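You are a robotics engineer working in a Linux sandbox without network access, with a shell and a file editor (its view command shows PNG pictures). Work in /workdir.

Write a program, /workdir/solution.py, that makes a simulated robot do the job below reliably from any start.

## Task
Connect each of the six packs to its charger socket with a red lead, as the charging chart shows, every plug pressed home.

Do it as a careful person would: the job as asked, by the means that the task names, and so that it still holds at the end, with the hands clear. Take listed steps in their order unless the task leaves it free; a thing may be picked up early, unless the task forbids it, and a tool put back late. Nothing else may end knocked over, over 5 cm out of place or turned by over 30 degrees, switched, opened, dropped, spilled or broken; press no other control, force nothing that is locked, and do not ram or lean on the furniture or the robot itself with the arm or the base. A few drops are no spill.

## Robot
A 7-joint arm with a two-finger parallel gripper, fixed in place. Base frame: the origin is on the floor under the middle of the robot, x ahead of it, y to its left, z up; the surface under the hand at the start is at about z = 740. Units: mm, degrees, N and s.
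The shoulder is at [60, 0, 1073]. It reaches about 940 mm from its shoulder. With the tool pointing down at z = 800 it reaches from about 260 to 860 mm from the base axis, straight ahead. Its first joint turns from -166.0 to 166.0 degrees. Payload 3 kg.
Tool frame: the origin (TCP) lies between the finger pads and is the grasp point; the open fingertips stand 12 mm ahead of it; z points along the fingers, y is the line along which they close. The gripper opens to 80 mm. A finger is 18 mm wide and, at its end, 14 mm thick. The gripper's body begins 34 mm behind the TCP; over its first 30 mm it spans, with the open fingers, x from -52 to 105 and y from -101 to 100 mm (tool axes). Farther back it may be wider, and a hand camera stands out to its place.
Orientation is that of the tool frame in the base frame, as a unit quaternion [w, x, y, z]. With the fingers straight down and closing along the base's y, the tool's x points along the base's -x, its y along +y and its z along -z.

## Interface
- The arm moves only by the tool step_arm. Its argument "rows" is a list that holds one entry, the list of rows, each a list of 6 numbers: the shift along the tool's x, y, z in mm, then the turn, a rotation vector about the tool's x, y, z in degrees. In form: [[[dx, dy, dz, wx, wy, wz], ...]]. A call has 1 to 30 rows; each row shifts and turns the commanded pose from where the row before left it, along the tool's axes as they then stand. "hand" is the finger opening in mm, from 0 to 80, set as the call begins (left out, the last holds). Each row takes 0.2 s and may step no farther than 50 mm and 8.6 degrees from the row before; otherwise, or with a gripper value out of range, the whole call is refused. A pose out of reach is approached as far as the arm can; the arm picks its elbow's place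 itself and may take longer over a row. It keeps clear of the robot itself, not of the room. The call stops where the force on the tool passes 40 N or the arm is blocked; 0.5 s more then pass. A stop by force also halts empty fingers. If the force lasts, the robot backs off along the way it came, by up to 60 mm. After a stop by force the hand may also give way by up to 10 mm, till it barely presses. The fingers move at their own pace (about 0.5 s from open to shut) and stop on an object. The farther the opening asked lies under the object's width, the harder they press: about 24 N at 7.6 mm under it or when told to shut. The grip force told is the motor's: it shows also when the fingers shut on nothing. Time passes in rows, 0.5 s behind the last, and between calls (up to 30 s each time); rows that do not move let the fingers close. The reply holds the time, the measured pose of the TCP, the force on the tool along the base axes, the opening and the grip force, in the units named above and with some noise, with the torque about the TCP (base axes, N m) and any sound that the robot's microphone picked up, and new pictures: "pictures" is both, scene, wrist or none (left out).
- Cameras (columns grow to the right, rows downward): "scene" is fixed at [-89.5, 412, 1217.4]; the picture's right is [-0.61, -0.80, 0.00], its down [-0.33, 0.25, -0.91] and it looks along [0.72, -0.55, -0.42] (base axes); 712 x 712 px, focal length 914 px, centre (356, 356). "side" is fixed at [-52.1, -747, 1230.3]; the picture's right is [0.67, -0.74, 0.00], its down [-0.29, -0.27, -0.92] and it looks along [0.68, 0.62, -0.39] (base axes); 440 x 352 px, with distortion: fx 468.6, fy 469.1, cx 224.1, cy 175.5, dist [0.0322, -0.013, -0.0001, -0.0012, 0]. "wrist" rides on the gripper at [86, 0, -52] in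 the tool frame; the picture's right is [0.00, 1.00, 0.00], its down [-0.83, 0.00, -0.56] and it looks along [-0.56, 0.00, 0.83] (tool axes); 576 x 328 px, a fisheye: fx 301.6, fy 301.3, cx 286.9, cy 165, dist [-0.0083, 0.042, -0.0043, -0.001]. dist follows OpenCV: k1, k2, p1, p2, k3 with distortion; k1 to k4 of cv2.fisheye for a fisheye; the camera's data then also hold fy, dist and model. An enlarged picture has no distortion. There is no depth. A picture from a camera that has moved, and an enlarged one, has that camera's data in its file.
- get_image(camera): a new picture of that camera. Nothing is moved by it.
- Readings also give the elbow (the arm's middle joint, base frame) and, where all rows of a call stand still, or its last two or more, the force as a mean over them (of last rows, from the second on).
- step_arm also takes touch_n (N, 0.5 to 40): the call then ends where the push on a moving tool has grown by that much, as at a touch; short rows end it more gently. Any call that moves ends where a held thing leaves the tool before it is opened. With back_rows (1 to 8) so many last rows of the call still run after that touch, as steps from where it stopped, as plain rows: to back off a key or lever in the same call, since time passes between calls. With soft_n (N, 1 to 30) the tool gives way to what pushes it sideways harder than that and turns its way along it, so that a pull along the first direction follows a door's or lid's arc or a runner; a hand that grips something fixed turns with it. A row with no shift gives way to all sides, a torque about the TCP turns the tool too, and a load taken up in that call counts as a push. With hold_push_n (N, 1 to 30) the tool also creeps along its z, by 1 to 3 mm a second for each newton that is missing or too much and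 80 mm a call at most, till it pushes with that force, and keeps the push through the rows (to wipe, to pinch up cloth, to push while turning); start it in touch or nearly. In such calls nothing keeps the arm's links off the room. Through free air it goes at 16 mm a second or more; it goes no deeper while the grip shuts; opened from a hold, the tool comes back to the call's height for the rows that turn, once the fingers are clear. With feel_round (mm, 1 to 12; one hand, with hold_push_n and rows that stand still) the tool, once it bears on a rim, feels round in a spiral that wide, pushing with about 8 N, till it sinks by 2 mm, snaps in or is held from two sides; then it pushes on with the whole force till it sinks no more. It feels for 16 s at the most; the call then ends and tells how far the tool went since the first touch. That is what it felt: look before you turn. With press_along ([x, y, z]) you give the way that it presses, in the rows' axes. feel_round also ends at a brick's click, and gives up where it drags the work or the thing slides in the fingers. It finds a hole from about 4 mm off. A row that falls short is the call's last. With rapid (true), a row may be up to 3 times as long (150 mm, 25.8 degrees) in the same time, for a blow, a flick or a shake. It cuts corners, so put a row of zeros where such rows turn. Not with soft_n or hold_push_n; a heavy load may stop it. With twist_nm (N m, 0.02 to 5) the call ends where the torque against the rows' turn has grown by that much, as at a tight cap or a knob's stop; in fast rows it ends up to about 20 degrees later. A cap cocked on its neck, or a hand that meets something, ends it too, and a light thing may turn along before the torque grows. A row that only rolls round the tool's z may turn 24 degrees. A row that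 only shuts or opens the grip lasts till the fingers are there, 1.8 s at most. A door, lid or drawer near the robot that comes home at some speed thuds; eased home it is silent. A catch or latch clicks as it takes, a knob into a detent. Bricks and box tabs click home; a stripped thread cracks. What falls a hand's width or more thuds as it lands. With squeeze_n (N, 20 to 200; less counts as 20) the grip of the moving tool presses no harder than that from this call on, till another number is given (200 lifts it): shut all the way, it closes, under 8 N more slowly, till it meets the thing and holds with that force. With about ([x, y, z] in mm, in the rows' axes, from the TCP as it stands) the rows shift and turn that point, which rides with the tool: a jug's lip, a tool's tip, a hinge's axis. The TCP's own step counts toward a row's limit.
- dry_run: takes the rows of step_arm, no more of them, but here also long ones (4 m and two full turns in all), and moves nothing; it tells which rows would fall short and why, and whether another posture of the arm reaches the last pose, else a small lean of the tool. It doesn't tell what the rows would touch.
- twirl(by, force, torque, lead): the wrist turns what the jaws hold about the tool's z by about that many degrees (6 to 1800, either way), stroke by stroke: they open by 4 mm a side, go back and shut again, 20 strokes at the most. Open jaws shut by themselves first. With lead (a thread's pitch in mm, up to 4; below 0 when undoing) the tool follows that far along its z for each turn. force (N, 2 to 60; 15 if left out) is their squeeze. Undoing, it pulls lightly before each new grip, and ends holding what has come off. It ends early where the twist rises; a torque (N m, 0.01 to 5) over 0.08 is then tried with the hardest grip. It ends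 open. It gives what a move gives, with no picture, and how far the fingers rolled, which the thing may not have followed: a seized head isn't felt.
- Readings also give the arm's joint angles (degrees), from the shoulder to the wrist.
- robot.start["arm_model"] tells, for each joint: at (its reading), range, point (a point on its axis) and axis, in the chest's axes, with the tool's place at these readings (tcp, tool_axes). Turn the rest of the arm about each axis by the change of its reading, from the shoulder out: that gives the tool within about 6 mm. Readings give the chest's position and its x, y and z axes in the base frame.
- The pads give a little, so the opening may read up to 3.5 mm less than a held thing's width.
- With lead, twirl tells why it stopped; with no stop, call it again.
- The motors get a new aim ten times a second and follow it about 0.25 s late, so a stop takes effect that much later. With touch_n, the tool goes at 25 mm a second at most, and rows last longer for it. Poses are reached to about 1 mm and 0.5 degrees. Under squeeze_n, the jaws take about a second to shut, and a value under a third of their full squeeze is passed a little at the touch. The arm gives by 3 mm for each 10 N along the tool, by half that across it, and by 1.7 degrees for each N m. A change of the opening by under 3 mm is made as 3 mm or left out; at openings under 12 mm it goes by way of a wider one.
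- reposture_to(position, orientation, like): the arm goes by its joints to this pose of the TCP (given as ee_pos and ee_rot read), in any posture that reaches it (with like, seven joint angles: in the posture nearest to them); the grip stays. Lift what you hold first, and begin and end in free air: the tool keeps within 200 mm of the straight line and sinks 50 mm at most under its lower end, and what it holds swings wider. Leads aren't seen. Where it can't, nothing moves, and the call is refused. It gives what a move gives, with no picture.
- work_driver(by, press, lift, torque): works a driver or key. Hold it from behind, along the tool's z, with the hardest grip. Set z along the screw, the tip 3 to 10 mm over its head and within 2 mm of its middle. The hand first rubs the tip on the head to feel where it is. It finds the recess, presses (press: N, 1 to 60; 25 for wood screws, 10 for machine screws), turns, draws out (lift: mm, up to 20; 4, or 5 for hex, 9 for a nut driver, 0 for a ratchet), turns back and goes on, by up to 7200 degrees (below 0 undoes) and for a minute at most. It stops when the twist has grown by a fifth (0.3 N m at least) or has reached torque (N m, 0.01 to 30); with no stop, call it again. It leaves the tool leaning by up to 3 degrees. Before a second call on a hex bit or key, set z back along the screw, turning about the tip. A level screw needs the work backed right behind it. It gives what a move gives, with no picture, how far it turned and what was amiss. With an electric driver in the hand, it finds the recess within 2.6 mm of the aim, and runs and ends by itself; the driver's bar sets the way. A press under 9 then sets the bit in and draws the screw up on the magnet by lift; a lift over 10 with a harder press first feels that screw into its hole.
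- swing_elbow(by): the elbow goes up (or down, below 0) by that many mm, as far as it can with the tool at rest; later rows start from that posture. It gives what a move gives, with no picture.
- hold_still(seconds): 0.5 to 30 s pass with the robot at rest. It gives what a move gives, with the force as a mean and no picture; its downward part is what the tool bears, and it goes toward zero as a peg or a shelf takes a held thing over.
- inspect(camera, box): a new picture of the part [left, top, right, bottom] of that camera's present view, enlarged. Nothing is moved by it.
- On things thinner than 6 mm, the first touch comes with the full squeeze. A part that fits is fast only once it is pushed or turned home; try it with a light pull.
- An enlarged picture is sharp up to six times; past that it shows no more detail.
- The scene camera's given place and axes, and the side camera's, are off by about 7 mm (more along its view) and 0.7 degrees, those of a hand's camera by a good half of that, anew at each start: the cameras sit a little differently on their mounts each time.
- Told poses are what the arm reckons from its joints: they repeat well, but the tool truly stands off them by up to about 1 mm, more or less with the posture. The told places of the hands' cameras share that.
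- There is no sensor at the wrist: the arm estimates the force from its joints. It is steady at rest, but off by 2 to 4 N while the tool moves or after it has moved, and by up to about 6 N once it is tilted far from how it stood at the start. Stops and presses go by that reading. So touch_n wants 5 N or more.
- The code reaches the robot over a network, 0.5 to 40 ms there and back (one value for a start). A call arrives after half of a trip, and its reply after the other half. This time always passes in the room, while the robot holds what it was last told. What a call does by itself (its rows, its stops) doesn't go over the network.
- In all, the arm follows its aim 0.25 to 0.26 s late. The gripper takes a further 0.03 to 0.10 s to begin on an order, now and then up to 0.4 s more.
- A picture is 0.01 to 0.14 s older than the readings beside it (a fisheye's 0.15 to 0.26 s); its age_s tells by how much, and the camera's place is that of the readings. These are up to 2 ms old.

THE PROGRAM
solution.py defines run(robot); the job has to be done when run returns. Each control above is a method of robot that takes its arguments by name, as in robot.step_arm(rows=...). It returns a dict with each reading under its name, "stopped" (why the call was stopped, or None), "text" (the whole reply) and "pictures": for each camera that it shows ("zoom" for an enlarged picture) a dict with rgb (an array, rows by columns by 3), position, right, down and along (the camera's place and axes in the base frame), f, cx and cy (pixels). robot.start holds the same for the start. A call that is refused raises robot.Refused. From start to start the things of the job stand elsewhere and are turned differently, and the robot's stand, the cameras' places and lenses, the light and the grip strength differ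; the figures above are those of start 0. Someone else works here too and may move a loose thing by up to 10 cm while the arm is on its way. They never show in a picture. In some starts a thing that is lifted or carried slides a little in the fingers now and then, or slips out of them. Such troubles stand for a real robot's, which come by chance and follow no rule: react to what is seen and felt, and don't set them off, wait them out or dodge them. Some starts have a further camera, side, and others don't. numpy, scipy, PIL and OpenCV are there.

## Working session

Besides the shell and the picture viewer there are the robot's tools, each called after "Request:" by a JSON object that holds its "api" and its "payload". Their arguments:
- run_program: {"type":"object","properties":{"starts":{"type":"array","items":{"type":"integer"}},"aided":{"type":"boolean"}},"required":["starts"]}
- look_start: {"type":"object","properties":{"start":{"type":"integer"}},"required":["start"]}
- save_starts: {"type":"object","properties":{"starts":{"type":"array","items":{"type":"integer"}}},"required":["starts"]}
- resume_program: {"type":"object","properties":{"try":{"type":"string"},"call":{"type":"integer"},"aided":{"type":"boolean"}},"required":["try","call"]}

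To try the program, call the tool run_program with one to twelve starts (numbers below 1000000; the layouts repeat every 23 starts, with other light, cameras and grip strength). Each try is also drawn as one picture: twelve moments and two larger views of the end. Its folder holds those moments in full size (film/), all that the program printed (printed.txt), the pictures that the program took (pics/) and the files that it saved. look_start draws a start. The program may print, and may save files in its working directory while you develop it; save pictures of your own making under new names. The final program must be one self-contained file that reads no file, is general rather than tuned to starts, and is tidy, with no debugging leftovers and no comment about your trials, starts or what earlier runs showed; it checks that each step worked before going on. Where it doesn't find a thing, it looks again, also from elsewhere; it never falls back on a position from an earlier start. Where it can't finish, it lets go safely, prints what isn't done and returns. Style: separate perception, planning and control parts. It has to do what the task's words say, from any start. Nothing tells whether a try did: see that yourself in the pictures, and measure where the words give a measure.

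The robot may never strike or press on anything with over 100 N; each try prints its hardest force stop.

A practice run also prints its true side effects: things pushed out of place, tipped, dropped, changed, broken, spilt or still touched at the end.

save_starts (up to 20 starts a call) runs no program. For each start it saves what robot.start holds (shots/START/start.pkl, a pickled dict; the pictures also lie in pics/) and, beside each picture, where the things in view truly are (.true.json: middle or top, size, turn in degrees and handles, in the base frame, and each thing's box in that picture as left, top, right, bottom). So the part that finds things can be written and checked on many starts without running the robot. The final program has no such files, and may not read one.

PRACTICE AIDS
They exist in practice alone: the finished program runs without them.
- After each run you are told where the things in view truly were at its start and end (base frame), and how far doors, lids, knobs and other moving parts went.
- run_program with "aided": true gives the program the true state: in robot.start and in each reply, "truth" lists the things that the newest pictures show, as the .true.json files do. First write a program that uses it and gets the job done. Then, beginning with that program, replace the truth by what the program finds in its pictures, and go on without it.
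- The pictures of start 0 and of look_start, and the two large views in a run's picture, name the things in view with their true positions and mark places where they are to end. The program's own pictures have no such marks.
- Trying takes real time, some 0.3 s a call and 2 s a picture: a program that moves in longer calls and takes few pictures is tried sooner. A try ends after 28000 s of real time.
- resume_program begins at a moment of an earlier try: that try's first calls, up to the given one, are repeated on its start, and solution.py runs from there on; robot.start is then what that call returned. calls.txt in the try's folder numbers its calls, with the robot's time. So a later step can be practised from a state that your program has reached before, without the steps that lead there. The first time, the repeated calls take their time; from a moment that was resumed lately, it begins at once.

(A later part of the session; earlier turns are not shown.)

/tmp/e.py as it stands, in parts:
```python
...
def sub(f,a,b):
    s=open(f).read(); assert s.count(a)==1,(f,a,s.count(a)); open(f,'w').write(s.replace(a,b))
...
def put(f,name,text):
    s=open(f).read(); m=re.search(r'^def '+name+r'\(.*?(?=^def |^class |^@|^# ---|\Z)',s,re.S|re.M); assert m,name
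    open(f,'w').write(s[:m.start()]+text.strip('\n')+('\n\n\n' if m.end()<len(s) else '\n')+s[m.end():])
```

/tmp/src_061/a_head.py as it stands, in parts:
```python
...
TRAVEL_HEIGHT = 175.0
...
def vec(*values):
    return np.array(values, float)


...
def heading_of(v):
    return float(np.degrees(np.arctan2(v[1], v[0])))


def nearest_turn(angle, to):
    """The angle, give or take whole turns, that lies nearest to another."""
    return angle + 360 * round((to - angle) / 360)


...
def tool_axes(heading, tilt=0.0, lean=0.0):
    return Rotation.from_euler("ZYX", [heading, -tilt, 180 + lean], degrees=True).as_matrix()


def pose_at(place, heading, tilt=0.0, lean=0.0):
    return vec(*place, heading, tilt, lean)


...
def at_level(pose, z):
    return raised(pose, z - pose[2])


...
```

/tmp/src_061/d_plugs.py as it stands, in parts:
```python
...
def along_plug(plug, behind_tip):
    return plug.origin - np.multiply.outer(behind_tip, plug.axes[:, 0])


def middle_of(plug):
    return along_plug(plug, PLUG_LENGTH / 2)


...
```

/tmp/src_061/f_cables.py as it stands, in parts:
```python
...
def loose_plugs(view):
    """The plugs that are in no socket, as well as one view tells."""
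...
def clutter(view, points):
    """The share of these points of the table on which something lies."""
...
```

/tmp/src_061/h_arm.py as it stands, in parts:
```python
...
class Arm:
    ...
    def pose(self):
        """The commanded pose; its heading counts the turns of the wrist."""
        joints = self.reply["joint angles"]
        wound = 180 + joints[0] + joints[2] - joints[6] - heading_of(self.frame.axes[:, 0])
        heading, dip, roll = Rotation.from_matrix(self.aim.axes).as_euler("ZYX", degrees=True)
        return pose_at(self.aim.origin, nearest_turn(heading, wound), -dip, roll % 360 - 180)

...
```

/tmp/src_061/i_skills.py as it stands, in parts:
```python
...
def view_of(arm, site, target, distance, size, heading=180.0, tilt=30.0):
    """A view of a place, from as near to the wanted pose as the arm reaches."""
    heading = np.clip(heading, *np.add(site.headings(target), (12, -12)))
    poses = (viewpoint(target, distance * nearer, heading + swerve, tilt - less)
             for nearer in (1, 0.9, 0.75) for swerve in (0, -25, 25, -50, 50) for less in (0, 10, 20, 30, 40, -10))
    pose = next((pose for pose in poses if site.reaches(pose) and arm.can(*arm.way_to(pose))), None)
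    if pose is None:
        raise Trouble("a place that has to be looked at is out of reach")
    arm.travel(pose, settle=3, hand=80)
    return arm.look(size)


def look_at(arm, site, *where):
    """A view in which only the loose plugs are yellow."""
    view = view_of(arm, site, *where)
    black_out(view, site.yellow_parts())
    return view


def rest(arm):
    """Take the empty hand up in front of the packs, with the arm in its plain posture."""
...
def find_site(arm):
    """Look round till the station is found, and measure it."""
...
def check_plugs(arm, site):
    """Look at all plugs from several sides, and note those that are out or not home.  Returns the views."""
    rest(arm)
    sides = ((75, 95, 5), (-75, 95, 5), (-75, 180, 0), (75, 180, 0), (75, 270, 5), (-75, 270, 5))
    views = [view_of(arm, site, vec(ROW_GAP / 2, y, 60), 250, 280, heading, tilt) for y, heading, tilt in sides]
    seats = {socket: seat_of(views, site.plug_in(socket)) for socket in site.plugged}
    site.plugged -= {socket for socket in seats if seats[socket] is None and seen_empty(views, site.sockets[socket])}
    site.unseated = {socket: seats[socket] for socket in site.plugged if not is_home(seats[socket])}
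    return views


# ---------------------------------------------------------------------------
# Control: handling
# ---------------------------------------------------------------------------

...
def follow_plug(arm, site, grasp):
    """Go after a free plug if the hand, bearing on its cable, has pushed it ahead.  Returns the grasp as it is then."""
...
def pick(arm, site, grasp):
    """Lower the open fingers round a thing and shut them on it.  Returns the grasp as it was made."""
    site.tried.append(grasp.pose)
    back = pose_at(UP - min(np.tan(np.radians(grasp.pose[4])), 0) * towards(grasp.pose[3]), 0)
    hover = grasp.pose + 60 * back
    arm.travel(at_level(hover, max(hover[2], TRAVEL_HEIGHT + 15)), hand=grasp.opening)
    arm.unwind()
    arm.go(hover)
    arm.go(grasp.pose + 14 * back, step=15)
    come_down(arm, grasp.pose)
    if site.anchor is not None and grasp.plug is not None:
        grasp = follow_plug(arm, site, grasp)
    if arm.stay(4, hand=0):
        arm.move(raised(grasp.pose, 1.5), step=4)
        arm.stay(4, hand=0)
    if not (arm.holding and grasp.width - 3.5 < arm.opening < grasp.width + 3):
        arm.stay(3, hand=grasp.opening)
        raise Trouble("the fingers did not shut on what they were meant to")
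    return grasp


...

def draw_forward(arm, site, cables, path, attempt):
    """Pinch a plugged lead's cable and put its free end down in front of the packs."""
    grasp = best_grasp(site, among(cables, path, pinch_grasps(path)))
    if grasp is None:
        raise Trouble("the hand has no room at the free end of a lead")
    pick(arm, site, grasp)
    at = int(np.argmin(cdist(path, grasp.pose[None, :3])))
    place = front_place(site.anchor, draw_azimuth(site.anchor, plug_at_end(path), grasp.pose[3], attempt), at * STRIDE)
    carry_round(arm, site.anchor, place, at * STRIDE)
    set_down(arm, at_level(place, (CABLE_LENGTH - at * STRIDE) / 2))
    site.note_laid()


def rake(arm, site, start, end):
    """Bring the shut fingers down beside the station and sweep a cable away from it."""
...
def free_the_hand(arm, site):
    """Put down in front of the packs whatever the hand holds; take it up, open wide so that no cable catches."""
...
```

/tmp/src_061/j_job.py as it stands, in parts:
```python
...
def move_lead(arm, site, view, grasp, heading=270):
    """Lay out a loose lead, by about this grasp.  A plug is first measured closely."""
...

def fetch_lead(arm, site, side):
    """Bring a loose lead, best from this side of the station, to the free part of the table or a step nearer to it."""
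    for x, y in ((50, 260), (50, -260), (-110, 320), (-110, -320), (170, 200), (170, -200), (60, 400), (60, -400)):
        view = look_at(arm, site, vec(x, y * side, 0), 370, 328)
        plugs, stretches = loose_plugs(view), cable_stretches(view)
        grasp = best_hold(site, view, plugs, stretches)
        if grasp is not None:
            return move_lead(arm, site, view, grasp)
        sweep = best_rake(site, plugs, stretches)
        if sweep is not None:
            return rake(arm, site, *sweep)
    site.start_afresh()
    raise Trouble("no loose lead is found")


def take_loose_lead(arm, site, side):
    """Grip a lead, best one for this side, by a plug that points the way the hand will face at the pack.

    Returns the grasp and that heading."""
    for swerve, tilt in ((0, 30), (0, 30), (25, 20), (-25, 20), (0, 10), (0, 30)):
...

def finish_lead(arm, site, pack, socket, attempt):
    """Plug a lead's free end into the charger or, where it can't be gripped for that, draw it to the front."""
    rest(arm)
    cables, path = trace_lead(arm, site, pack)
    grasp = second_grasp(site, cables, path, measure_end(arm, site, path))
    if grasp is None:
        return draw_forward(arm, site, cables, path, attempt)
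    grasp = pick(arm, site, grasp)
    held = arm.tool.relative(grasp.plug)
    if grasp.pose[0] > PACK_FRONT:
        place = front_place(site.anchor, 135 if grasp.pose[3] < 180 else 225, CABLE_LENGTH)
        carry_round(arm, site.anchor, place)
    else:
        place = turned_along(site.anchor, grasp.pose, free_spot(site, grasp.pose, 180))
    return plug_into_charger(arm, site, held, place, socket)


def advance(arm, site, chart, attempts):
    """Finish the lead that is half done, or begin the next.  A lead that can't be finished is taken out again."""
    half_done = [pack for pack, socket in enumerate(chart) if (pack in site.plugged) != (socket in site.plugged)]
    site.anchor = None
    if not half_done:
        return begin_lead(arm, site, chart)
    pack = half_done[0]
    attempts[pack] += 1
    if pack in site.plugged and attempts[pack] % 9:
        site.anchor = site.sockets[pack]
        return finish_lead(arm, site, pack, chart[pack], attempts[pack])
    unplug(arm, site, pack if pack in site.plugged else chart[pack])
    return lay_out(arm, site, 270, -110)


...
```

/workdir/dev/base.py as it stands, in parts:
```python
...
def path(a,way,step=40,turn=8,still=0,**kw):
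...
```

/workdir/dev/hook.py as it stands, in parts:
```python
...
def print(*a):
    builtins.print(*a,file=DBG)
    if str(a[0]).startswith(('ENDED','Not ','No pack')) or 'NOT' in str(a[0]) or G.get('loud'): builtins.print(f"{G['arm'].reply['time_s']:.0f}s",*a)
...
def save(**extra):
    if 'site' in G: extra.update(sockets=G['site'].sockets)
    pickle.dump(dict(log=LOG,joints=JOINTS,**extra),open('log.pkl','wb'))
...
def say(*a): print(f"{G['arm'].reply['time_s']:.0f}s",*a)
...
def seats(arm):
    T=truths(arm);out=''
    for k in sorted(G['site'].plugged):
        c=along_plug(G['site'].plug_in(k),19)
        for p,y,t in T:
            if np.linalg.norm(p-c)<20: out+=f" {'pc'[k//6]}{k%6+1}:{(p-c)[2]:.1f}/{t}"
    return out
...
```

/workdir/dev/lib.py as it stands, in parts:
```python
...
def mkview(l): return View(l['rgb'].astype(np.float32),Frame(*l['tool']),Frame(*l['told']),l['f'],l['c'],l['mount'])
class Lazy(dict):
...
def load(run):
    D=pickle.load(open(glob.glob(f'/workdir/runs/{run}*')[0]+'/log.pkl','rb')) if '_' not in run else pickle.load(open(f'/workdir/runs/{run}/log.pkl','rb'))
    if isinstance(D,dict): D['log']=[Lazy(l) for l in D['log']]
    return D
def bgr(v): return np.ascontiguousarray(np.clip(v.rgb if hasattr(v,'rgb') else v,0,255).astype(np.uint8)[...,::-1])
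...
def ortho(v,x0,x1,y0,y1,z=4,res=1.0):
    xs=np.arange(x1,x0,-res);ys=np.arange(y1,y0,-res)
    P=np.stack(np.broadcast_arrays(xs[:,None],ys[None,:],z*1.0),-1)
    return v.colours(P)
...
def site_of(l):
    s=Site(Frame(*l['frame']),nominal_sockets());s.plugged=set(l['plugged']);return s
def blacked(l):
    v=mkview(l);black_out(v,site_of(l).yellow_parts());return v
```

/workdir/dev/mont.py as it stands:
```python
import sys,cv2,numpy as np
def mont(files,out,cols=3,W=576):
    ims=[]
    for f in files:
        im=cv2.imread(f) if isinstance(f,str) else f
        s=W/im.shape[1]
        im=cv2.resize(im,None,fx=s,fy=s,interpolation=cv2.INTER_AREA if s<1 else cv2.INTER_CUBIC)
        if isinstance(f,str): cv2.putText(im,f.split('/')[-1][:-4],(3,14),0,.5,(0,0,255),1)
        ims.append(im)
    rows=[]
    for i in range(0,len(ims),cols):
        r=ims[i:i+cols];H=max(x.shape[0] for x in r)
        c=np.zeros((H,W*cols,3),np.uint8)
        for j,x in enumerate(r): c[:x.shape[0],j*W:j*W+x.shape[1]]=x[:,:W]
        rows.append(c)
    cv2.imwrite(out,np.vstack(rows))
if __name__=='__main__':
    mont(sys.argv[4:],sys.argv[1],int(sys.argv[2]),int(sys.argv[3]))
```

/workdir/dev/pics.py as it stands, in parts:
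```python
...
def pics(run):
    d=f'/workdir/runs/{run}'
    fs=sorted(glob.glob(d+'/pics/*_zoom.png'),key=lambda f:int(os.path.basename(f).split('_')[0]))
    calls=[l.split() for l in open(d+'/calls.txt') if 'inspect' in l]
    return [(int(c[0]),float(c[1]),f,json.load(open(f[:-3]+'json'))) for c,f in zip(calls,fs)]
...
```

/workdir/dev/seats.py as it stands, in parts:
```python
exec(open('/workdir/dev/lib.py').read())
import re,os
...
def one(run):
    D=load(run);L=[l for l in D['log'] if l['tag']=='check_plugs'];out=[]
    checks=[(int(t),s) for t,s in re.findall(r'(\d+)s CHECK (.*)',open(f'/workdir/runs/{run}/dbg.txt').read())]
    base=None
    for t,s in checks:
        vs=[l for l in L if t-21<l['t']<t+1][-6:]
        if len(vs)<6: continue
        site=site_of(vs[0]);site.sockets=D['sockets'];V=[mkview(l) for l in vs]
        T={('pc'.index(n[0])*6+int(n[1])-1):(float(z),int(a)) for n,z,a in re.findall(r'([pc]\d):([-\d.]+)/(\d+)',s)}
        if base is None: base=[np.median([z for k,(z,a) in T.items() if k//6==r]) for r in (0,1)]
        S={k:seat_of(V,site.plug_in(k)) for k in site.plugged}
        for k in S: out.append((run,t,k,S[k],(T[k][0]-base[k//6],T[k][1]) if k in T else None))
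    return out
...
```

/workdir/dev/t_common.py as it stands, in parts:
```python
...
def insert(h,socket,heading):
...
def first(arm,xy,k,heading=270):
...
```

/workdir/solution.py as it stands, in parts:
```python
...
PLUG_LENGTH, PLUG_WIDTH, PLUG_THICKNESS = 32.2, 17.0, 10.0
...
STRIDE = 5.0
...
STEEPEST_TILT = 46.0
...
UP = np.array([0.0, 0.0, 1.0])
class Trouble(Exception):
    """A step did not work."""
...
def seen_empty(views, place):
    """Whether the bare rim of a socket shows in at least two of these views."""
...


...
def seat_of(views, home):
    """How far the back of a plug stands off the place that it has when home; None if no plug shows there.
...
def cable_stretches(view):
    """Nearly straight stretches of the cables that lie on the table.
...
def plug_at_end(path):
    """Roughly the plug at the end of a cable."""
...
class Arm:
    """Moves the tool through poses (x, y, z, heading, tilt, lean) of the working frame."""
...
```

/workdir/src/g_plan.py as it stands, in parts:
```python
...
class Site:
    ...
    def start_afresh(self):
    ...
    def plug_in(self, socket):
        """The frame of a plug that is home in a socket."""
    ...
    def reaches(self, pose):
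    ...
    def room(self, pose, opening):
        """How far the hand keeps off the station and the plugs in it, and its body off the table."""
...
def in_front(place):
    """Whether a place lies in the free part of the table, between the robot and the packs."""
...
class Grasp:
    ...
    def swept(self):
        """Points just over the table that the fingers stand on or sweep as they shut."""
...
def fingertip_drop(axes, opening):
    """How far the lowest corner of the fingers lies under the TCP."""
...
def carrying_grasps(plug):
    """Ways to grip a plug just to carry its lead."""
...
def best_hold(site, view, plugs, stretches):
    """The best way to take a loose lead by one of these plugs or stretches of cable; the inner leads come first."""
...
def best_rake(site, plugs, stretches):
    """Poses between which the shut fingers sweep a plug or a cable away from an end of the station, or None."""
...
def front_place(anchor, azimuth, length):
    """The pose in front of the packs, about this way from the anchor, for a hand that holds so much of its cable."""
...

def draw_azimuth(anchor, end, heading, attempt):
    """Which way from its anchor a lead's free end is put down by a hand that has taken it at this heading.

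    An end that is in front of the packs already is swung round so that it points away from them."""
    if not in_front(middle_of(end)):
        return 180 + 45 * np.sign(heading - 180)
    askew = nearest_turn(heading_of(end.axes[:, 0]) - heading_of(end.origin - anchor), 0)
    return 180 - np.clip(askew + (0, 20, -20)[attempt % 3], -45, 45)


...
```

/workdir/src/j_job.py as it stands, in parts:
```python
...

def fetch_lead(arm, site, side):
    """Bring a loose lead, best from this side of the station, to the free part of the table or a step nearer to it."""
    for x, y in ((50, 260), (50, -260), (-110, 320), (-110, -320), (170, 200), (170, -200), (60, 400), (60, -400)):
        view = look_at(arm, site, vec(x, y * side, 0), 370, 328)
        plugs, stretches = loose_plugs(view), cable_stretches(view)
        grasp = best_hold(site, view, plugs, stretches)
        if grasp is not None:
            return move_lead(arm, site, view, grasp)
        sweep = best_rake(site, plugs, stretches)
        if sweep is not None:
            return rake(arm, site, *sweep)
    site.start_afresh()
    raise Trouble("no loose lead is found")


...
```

View /workdir/v/a.png

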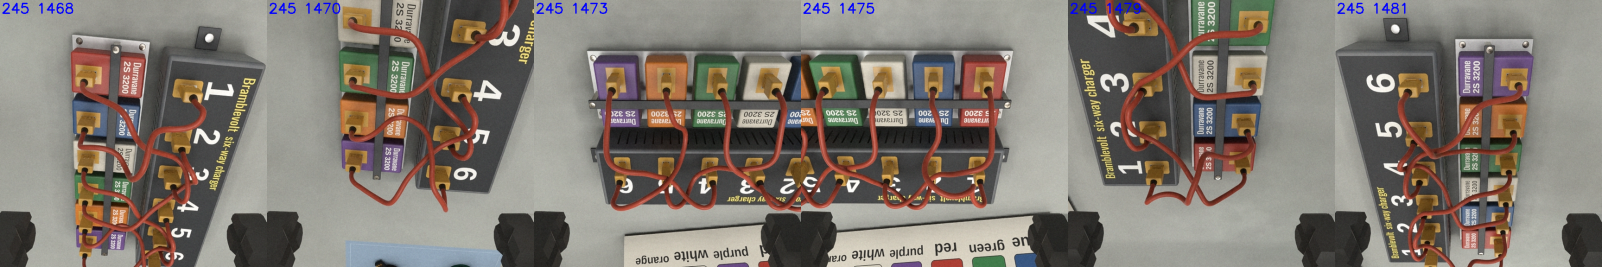

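```bash
cd /workdir; cat > dev/bycable.py <<'E'
exec(open('/workdir/dev/lib.py').read())
import re
ims=[]
for run in ['057_start130','058_start115','058_start117','058_start119','058_start124','058_start126','059_start148','059_start153','059_start158','056_start112','056_start108','056_start101']:
    D=load(run)
    for l in open(f'runs/{run}/dbg.txt'):
        m=re.match(r'(\d+)s pick \[([^\]]*)\] w (\S+)',l)
        if m and float(m[3])<6 and abs(float(m[2].split()[1]))>160:
            t=int(m[1]);pose=vec(*map(float,m[2].split()));break
    l=[x for x in D['log'] if x['tag']=='fetch_lead' and x['t']<t][-1]
    v=blacked(l);site=site_of(l);plugs=loose_plugs(v)
    print(run,t,pose.round(),'frame',site.frame.origin.round())
    im=bgr(ortho(mkview(l),-60,330,*((100,380) if pose[1]>0 else (-380,-100))))
    y1=380 if pose[1]>0 else -100
    cv2.circle(im,(int(y1-pose[1]),int(330-pose[0])),6,(255,0,0),2)
    for p in plugs:
        G=carrying_grasps(p)
        R=[g for g in G if site.reaches(g.pose) and site.reaches(at_level(g.pose,TRAVEL_HEIGHT))]
        C=[g for g in R if clutter(v,g.swept())<0.025]
        rm=max([site.room(g.pose,g.opening) for g in C],default=-99)
        print('    plug',middle_of(p).round(),round(heading_of(p.axes[:,0])),len(G),len(R),len(C),f'room {rm:.1f}')
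        c=middle_of(p);cv2.circle(im,(int(y1-c[1]),int(330-c[0])),4,(0,255,0),1)
    cv2.putText(im,run[9:],(3,18),0,.6,(255,0,0),2);ims.append(im)
mont(ims,'v/a.png',6,260)
E
python3 dev/bycable.py
```

```text
057_start130 1188 [134. 190.  12.  93.   0.   0.] frame [519. -43. 740.]
    plug [-29. 175.   5.] 176 20 20 20 room -3.6
    plug [184. 163.   5.] -2 20 20 20 room -1.8
058_start115 622 [ 241. -186.   12.  208.    0.    0.] frame [ 519. -143.  740.]
    plug [   6. -330.    5.] -173 20 20 20 room 43.4
    plug [  72. -192.    5.] -175 24 24 24 room -4.6
    plug [ 217. -306.    5.] 8 28 0 0 room -99.0
    plug [ 287. -174.    5.] 6 20 1 1 room 0.8
058_start117 1070 [ 168. -174.   15.  100.   20.    0.] frame [569. -94. 740.]
    plug [  -8. -188.    5.] -165 20 20 20 room -3.6
058_start119 819 [130. 195.  12.  97.   0.   0.] frame [569. -93. 740.]
    plug [-31. 178.   5.] 178 24 24 24 room 0.1
    plug [182. 168.   5.] -3 28 28 27 room -0.6
058_start124 1040 [ 138. -187.   12.  104.    0.    0.] frame [619. -93. 740.]
    plug [  47. -170.    5.] -172 20 20 18 room -4.6
    plug [ 258. -145.    5.] 7 20 0 0 room -99.0
058_start126 1095 [175. 175.  15. 273.  20.   0.] frame [569.   6. 740.]
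    plug [ 18. 180.   5.] 163 23 23 23 room -5.7
    plug [221. 116.   5.] -16 24 24 0 room -99.0
059_start148 1251 [  78. -184.   15.   73.   20.    0.] frame [504. 302. 740.]
    plug [  35. -189.    5.] 177 20 20 20 room 1.2
    plug [ 248. -205.    5.] -4 24 0 0 room -99.0
059_start153 1134 [130. 198.  12. 111.   0.   0.] frame [519. -42. 740.]
    plug [-29. 175.   5.] 176 20 20 20 room -3.6
    plug [184. 163.   5.] -2 24 24 24 room -2.0
059_start158 856 [169. 186.  12. 213.   0.   0.] frame [519.   7. 740.]
    plug [ 83. 190.   5.] -164 28 28 28 room -4.6
    plug [288. 249.   5.] 17 27 13 13 room 0.8
056_start112 232 [174. 190.  12. 232.   0.   0.] frame [518.   7. 740.]
    plug [  5. 298.   5.] -163 24 24 24 room 43.4
    plug [ 82. 190.   5.] -164 23 23 23 room -4.6
    plug [209. 359.   5.] 17 23 23 23 room 43.4
    plug [285. 249.   5.] 18 24 12 12 room 0.8
056_start108 469 [168. 175.  15. 282.  20.   0.] frame [363. 443. 740.]
    plug [ -5. 176.   5.] 164 20 20 20 room -5.5
056_start101 868 [ 148. -195.   12.  120.    0.    0.] frame [619. -92. 740.]
    plug [  21. -304.    5.] -180 20 20 20 room 42.7
    plug [  48. -170.    5.] -173 28 28 26 room -4.6
    plug [ 234. -301.    5.] 1 24 0 0 room -99.0
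    plug [ 259. -145.    5.] 7 27 0 0 room -99.0
```

View /workdir/v/a.png

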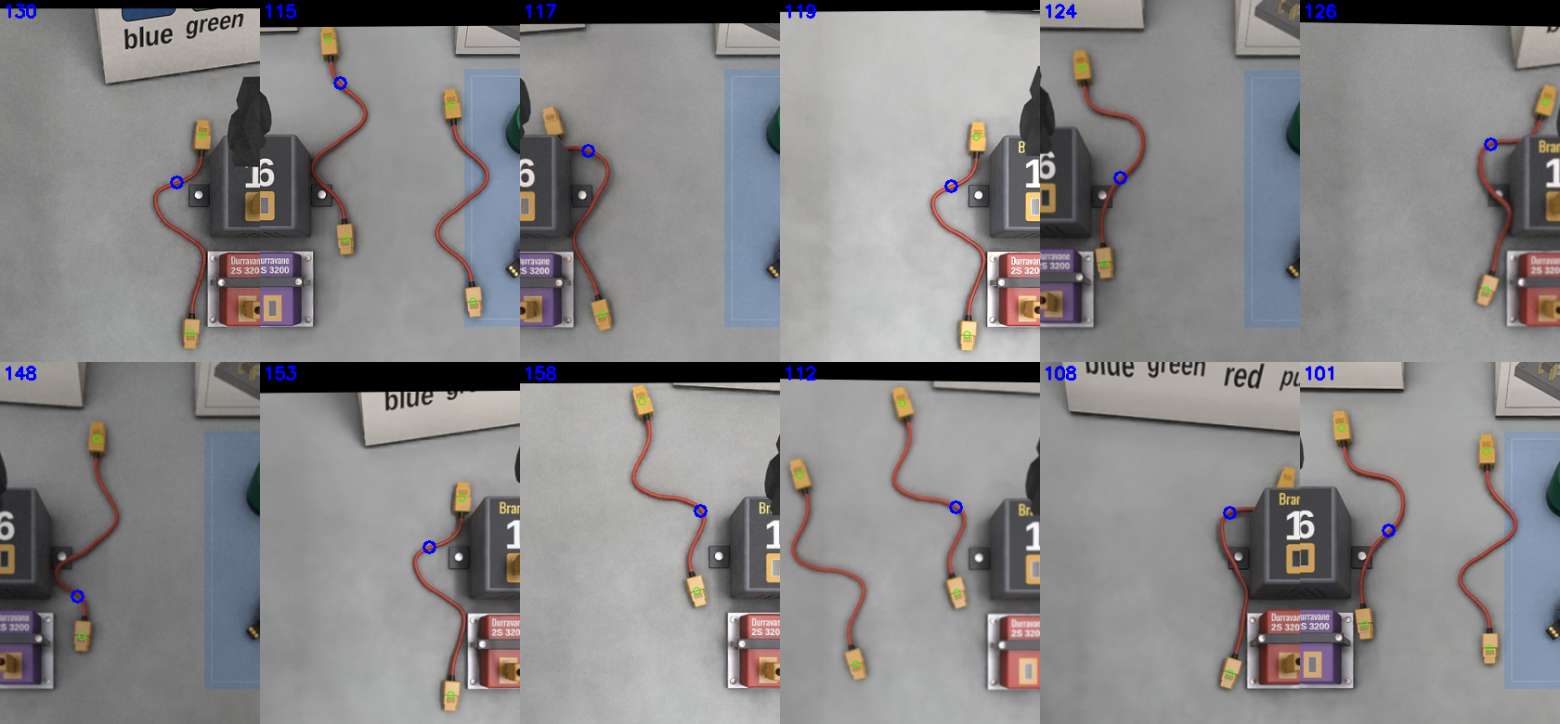

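```bash
cd /workdir; cat > dev/inner.py <<'E'
exec(open('/workdir/dev/lib.py').read())
import re
CASES=[]
for run in ['057_start130','058_start115','058_start117','058_start119','058_start124','058_start126','059_start148','059_start153','059_start158','056_start112','056_start108','056_start101']:
    D=load(run)
    for l in open(f'runs/{run}/dbg.txt'):
        m=re.match(r'(\d+)s pick \[([^\]]*)\] w (\S+)',l)
        if m and float(m[3])<6 and abs(float(m[2].split()[1]))>160:
            t=int(m[1]);break
    l=[x for x in D['log'] if x['tag']=='fetch_lead' and x['t']<t][-1]
    CASES.append((run,dict(l)))
pickle.dump(CASES,open('/tmp/inner.pkl','wb'))
E
python3 dev/inner.py; cat > /tmp/t1.py <<'E'
exec(open('/workdir/dev/lib.py').read())
for run,l in pickle.load(open('/tmp/inner.pkl','rb')):
    l=Lazy(l);v=blacked(l);site=site_of(l);plugs=[p for p in loose_plugs(v) if middle_of(p)[0]<120 and abs(middle_of(p)[1])<220]
    for p in plugs:
        r=best_rake(site,[p],[])
        # finer search for a plug grasp
        best=(-99,)
        for bt in (10,17,27,34):
          for sw in range(-18,19,6):
            for lean in (8,12,15,18):
              for tilt in (-10,0,12,25):
                for up in (0,2,4):
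                    h=nearest_turn(heading_of(p.axes[:,0])+sw,225);ln=lean*np.sign(p.origin[1])
                    for s in (1,-1):
                        ax=tool_axes(h,tilt,s*ln);op=17+2*2.9+abs(sw)*0.3
                        place=along_plug(p,bt)-ax@[0,0,8];place[2]=fingertip_drop(ax,op)+0.4+up
                        rm=site.room(pose_at(place,h,tilt,s*ln),op)
                        if rm-up*0.3>best[0]: best=(round(rm,1),bt,sw,s*lean,tilt,up)
        print(run,middle_of(p).round(),sorted(site.plugged),'rake',None if r is None else (r[0].round(),round(site.room(r[0],0),1)),'fine',best)
E
time python3 /tmp/t1.py
```

```text
057_start130 [-29. 175.   5.] [0, 1, 2, 3, 5, 6, 7, 8, 9, 10] rake (array([-38., 162.,  21., 270.,  32.,   0.]), np.float64(1.7)) fine (np.float64(17.5), 10, -18, 18, -10, 4)
058_start115 [  72. -192.    5.] [0, 2, 3, 7, 8, 10] rake (array([  79., -177.,   17.,   90.,   32.,    0.]), np.float64(7.1)) fine (np.float64(16.6), 10, 18, 18, -10, 2)
058_start117 [  -8. -188.    5.] [0, 1, 2, 3, 5, 6, 7, 8, 9, 10] rake (array([ -20., -175.,   17.,   90.,   32.,    0.]), np.float64(5.8)) fine (np.float64(17.0), 10, 18, 18, -10, 2)
058_start119 [-31. 178.   5.] [0, 2, 3, 5, 7, 8, 9, 10] rake (array([-39., 168.,  17., 270.,  44.,   0.]), np.float64(1.6)) fine (np.float64(18.1), 10, -18, 18, -10, 4)
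058_start124 [  47. -170.    5.] [0, 1, 2, 3, 5, 6, 7, 8, 9, 10] rake None fine (np.float64(-0.4), 34, -12, 18, 0, 0)
058_start126 [ 18. 180.   5.] [0, 1, 2, 3, 5, 6, 7, 8, 9, 10] rake (array([  5., 169.,  17., 270.,  44.,   0.]), np.float64(1.8)) fine (np.float64(8.0), 10, -6, 18, -10, 0)
059_start148 [  35. -189.    5.] [0, 1, 2, 3, 5, 6, 7, 8, 9, 10] rake (array([  43., -179.,   17.,   90.,   44.,    0.]), np.float64(4.0)) fine (np.float64(14.0), 27, -18, 18, 12, 0)
059_start153 [-29. 175.   5.] [0, 1, 2, 3, 5, 6, 7, 8, 9, 10] rake (array([-38., 162.,  21., 270.,  32.,   0.]), np.float64(1.7)) fine (np.float64(17.4), 10, -18, 18, -10, 4)
059_start158 [ 83. 190.   5.] [0, 2, 3, 5, 7, 8, 9, 10] rake (array([ 87., 174.,  17., 270.,  32.,   0.]), np.float64(6.7)) fine (np.float64(12.3), 27, 18, 18, 12, 4)
056_start112 [ 82. 190.   5.] [2, 10] rake (array([ 86., 174.,  17., 270.,  32.,   0.]), np.float64(6.6)) fine (np.float64(12.1), 27, 18, 18, 12, 4)
056_start108 [ -5. 176.   5.] [0, 2, 8, 10] rake (array([-17., 162.,  21., 270.,  32.,   0.]), np.float64(1.7)) fine (np.float64(5.1), 10, -18, 18, -10, 0)
056_start101 [  48. -170.    5.] [0, 1, 2, 3, 6, 7, 8, 10] rake None fine (np.float64(-1.1), 34, -6, 18, 0, 0)
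real	1m36.820s
user	1m36.643s
sys	0m0.125s
```

```bash
cd /workdir; cp -r src /tmp/src_062; cp solution.py /tmp/solution_062.py
python3 - <<'E'
import sys; sys.path.insert(0,'dev')
from e import *
put('src/j_job.py','fetch_lead','''
def fetch_lead(arm, site, side):
    """Bring a loose lead, best from this side of the station, to the free part of the table or a step nearer to it.

    A lead that hangs by its cable gets a kink, so one that lies too near the station is first swept clear of it."""
    for x, y in ((50, 260), (50, -260), (-110, 320), (-110, -320), (170, 200), (170, -200), (60, 400), (60, -400)):
        view = look_at(arm, site, vec(x, y * side, 0), 370, 328)
        plugs, stretches = loose_plugs(view), cable_stretches(view)
        grasp = best_hold(site, view, plugs, [])
        sweep = best_rake(site, plugs, stretches) if grasp is None else None
        if sweep is None or len(site.tried) > 3:
            grasp = grasp or best_hold(site, view, [], stretches)
        if grasp is not None:
            return move_lead(arm, site, view, grasp)
        if sweep is not None:
            return rake(arm, site, *sweep)
    site.start_afresh()
    raise Trouble("no loose lead is found")
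''')
sub('src/i_skills.py','''             for nearer in (1, 0.9, 0.75) for swerve in (0, -25, 25, -50, 50) for less in (0, 10, 20, 30, 40, -10))''',
'''             for nearer in (1, 0.9, 0.75) for swerve in (0, -25, 25, -50, 50)
             for less in (0, 10, 20, 30, 40, -10, -20, -30) if tilt - less < STEEPEST_TILT)''')
sub('src/i_skills.py','''    seats = {socket: seat_of(views, site.plug_in(socket)) for socket in site.plugged}
    site.plugged -= {socket for socket in seats if seats[socket] is None and seen_empty(views, site.sockets[socket])}
''','''    seats = {socket: seat_of(views, site.plug_in(socket)) for socket in site.plugged}
    for socket in [socket for socket in seats if seats[socket] is None]:
        if seen_empty(views, site.sockets[socket]):
            site.plugged.discard(socket)
        else:
            views += [view_of(arm, site, site.sockets[socket] + PLUG_LENGTH * UP, 240, 280, heading, tilt)
                      for heading, tilt in ((270, 25), (225, 5), (180, 25), (135, 5), (95, 25))]
            seats[socket] = seat_of(views, site.plug_in(socket))
''')
sub('src/i_skills.py','''    if site.anchor is not None and grasp.plug is not None:
        grasp = follow_plug(arm, site, grasp)
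''','''    widths = [grasp.width]
    if site.anchor is not None and grasp.plug is not None:
        grasp, widths = follow_plug(arm, site, grasp), [PLUG_WIDTH, PLUG_THICKNESS]
''')
sub('src/i_skills.py','''    if not (arm.holding and grasp.width - 3.5 < arm.opening < grasp.width + 3):''','''    if not (arm.holding and any(width - 3.5 < arm.opening < width + 3 for width in widths)):''')
sub('src/i_skills.py','''    """Lower the open fingers round a thing and shut them on it.  Returns the grasp as it was made."""''','''    """Lower the open fingers round a thing and shut them on it.  Returns the grasp as it was made.

    A lead's free plug may give way to the hand, and may roll over as the fingers shut."""''')
put('src/g_plan.py','draw_azimuth','''
def draw_azimuth(anchor, end, heading, earlier):
    """Which way from its anchor a lead's free end is put down by a hand that has taken it at this heading.

    An end that is in front of the packs already is swung round so that it points away from them.
    As the cable may spring back, each draw differs from the earlier ones."""
    if not in_front(middle_of(end)):
        return 180 + (45, 5, -35)[earlier % 3] * np.sign(heading - 180)
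    askew = nearest_turn(heading_of(end.axes[:, 0]) - heading_of(end.origin - anchor), 0)
    return 180 - np.clip(askew + (0, 20, -20)[earlier % 3], -45, 45)
''')
sub('src/i_skills.py','def draw_forward(arm, site, cables, path, attempt):','def draw_forward(arm, site, cables, path):')
sub('src/i_skills.py','''    place = front_place(site.anchor, draw_azimuth(site.anchor, plug_at_end(path), grasp.pose[3], attempt), at * STRIDE)
''','''    azimuth = draw_azimuth(site.anchor, plug_at_end(path), grasp.pose[3], site.laid)
    place = front_place(site.anchor, azimuth, at * STRIDE)
''')
sub('src/j_job.py','def finish_lead(arm, site, pack, socket, attempt):','def finish_lead(arm, site, pack, socket):')
sub('src/j_job.py','draw_forward(arm, site, cables, path, attempt)','draw_forward(arm, site, cables, path)')
sub('src/j_job.py','finish_lead(arm, site, pack, chart[pack], attempts[pack])','finish_lead(arm, site, pack, chart[pack])')
E
cat > /tmp/t2.py <<'E'
exec(open('/workdir/dev/lib.py').read())
for run,l in pickle.load(open('/tmp/inner.pkl','rb')):
    l=Lazy(l);v=blacked(l);site=site_of(l);plugs=loose_plugs(v);st=cable_stretches(v)
    r=best_rake(site,plugs,st);rp=best_rake(site,plugs,[])
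    print(run,None if r is None else (r[0].round(),round(site.room(r[0],0),1)),'plug' if r is not None and rp is not None and np.allclose(r[0],rp[0]) else 'CABLE')
E
python3 /tmp/t2.py
cat > dev/t_c.py <<'E'
# rake test: clear the side(s) lead by lead, with the outer packs taken as plugged
SIDES={15:1,0:-1,2:-1,4:1,9:-1,11:1,10:-1,20:1,16:1}
def run(robot):
    arm=Arm(robot);G['arm']=arm
    try:
        site=find_site(arm);site.plugged={0,5,6,11}
        views=[look_at(arm,site,vec(50,260*s,0),370,328) for s in (1,-1)]
        def tight(v): return sum(best_hold(site,v,[p],[]) is None for p in loose_plugs(v) if middle_of(p)[0]<120)
        side=1 if tight(views[0])>=tight(views[1]) else -1
        say('side',side,[tight(v) for v in views])
        done=0
        for k in range(8):
            globals()['LAY_OUT_X']=(-200.,-170.,-110.)[done]
            try:
                before=site.laid;rest(arm);fetch_lead(arm,site,side)
                if site.laid>before: done+=1
            except Trouble as t: say('trouble',t);free_the_hand(arm,site)
            if done==3: break
        rest(arm);look_at(arm,site,vec(-110,0,0),370,440)
    finally: save()
E
dev/build.sh dev/t_c.py
```

```text
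057_start130 (array([192., 150.,  17., 255.,  44.,   0.]), np.float64(7.9)) plug
058_start115 (array([  79., -177.,   17.,   90.,   32.,    0.]), np.float64(7.1)) plug
058_start117 (array([ -20., -175.,   17.,   90.,   32.,    0.]), np.float64(5.8)) plug
058_start119 (array([190., 157.,  17., 270.,  44.,   0.]), np.float64(8.3)) plug
058_start124 None CABLE
058_start126 (array([  5., 169.,  17., 270.,  44.,   0.]), np.float64(1.8)) plug
059_start148 (array([  43., -179.,   17.,   90.,   44.,    0.]), np.float64(4.0)) plug
059_start153 (array([192., 150.,  17., 255.,  44.,   0.]), np.float64(7.6)) plug
059_start158 (array([ 87., 174.,  17., 270.,  32.,   0.]), np.float64(6.7)) plug
056_start112 (array([ 86., 174.,  17., 270.,  32.,   0.]), np.float64(6.6)) plug
056_start108 (array([155., 172.,  15., 270.,  16.,   0.]), np.float64(3.8)) CABLE
056_start101 None CABLE
```

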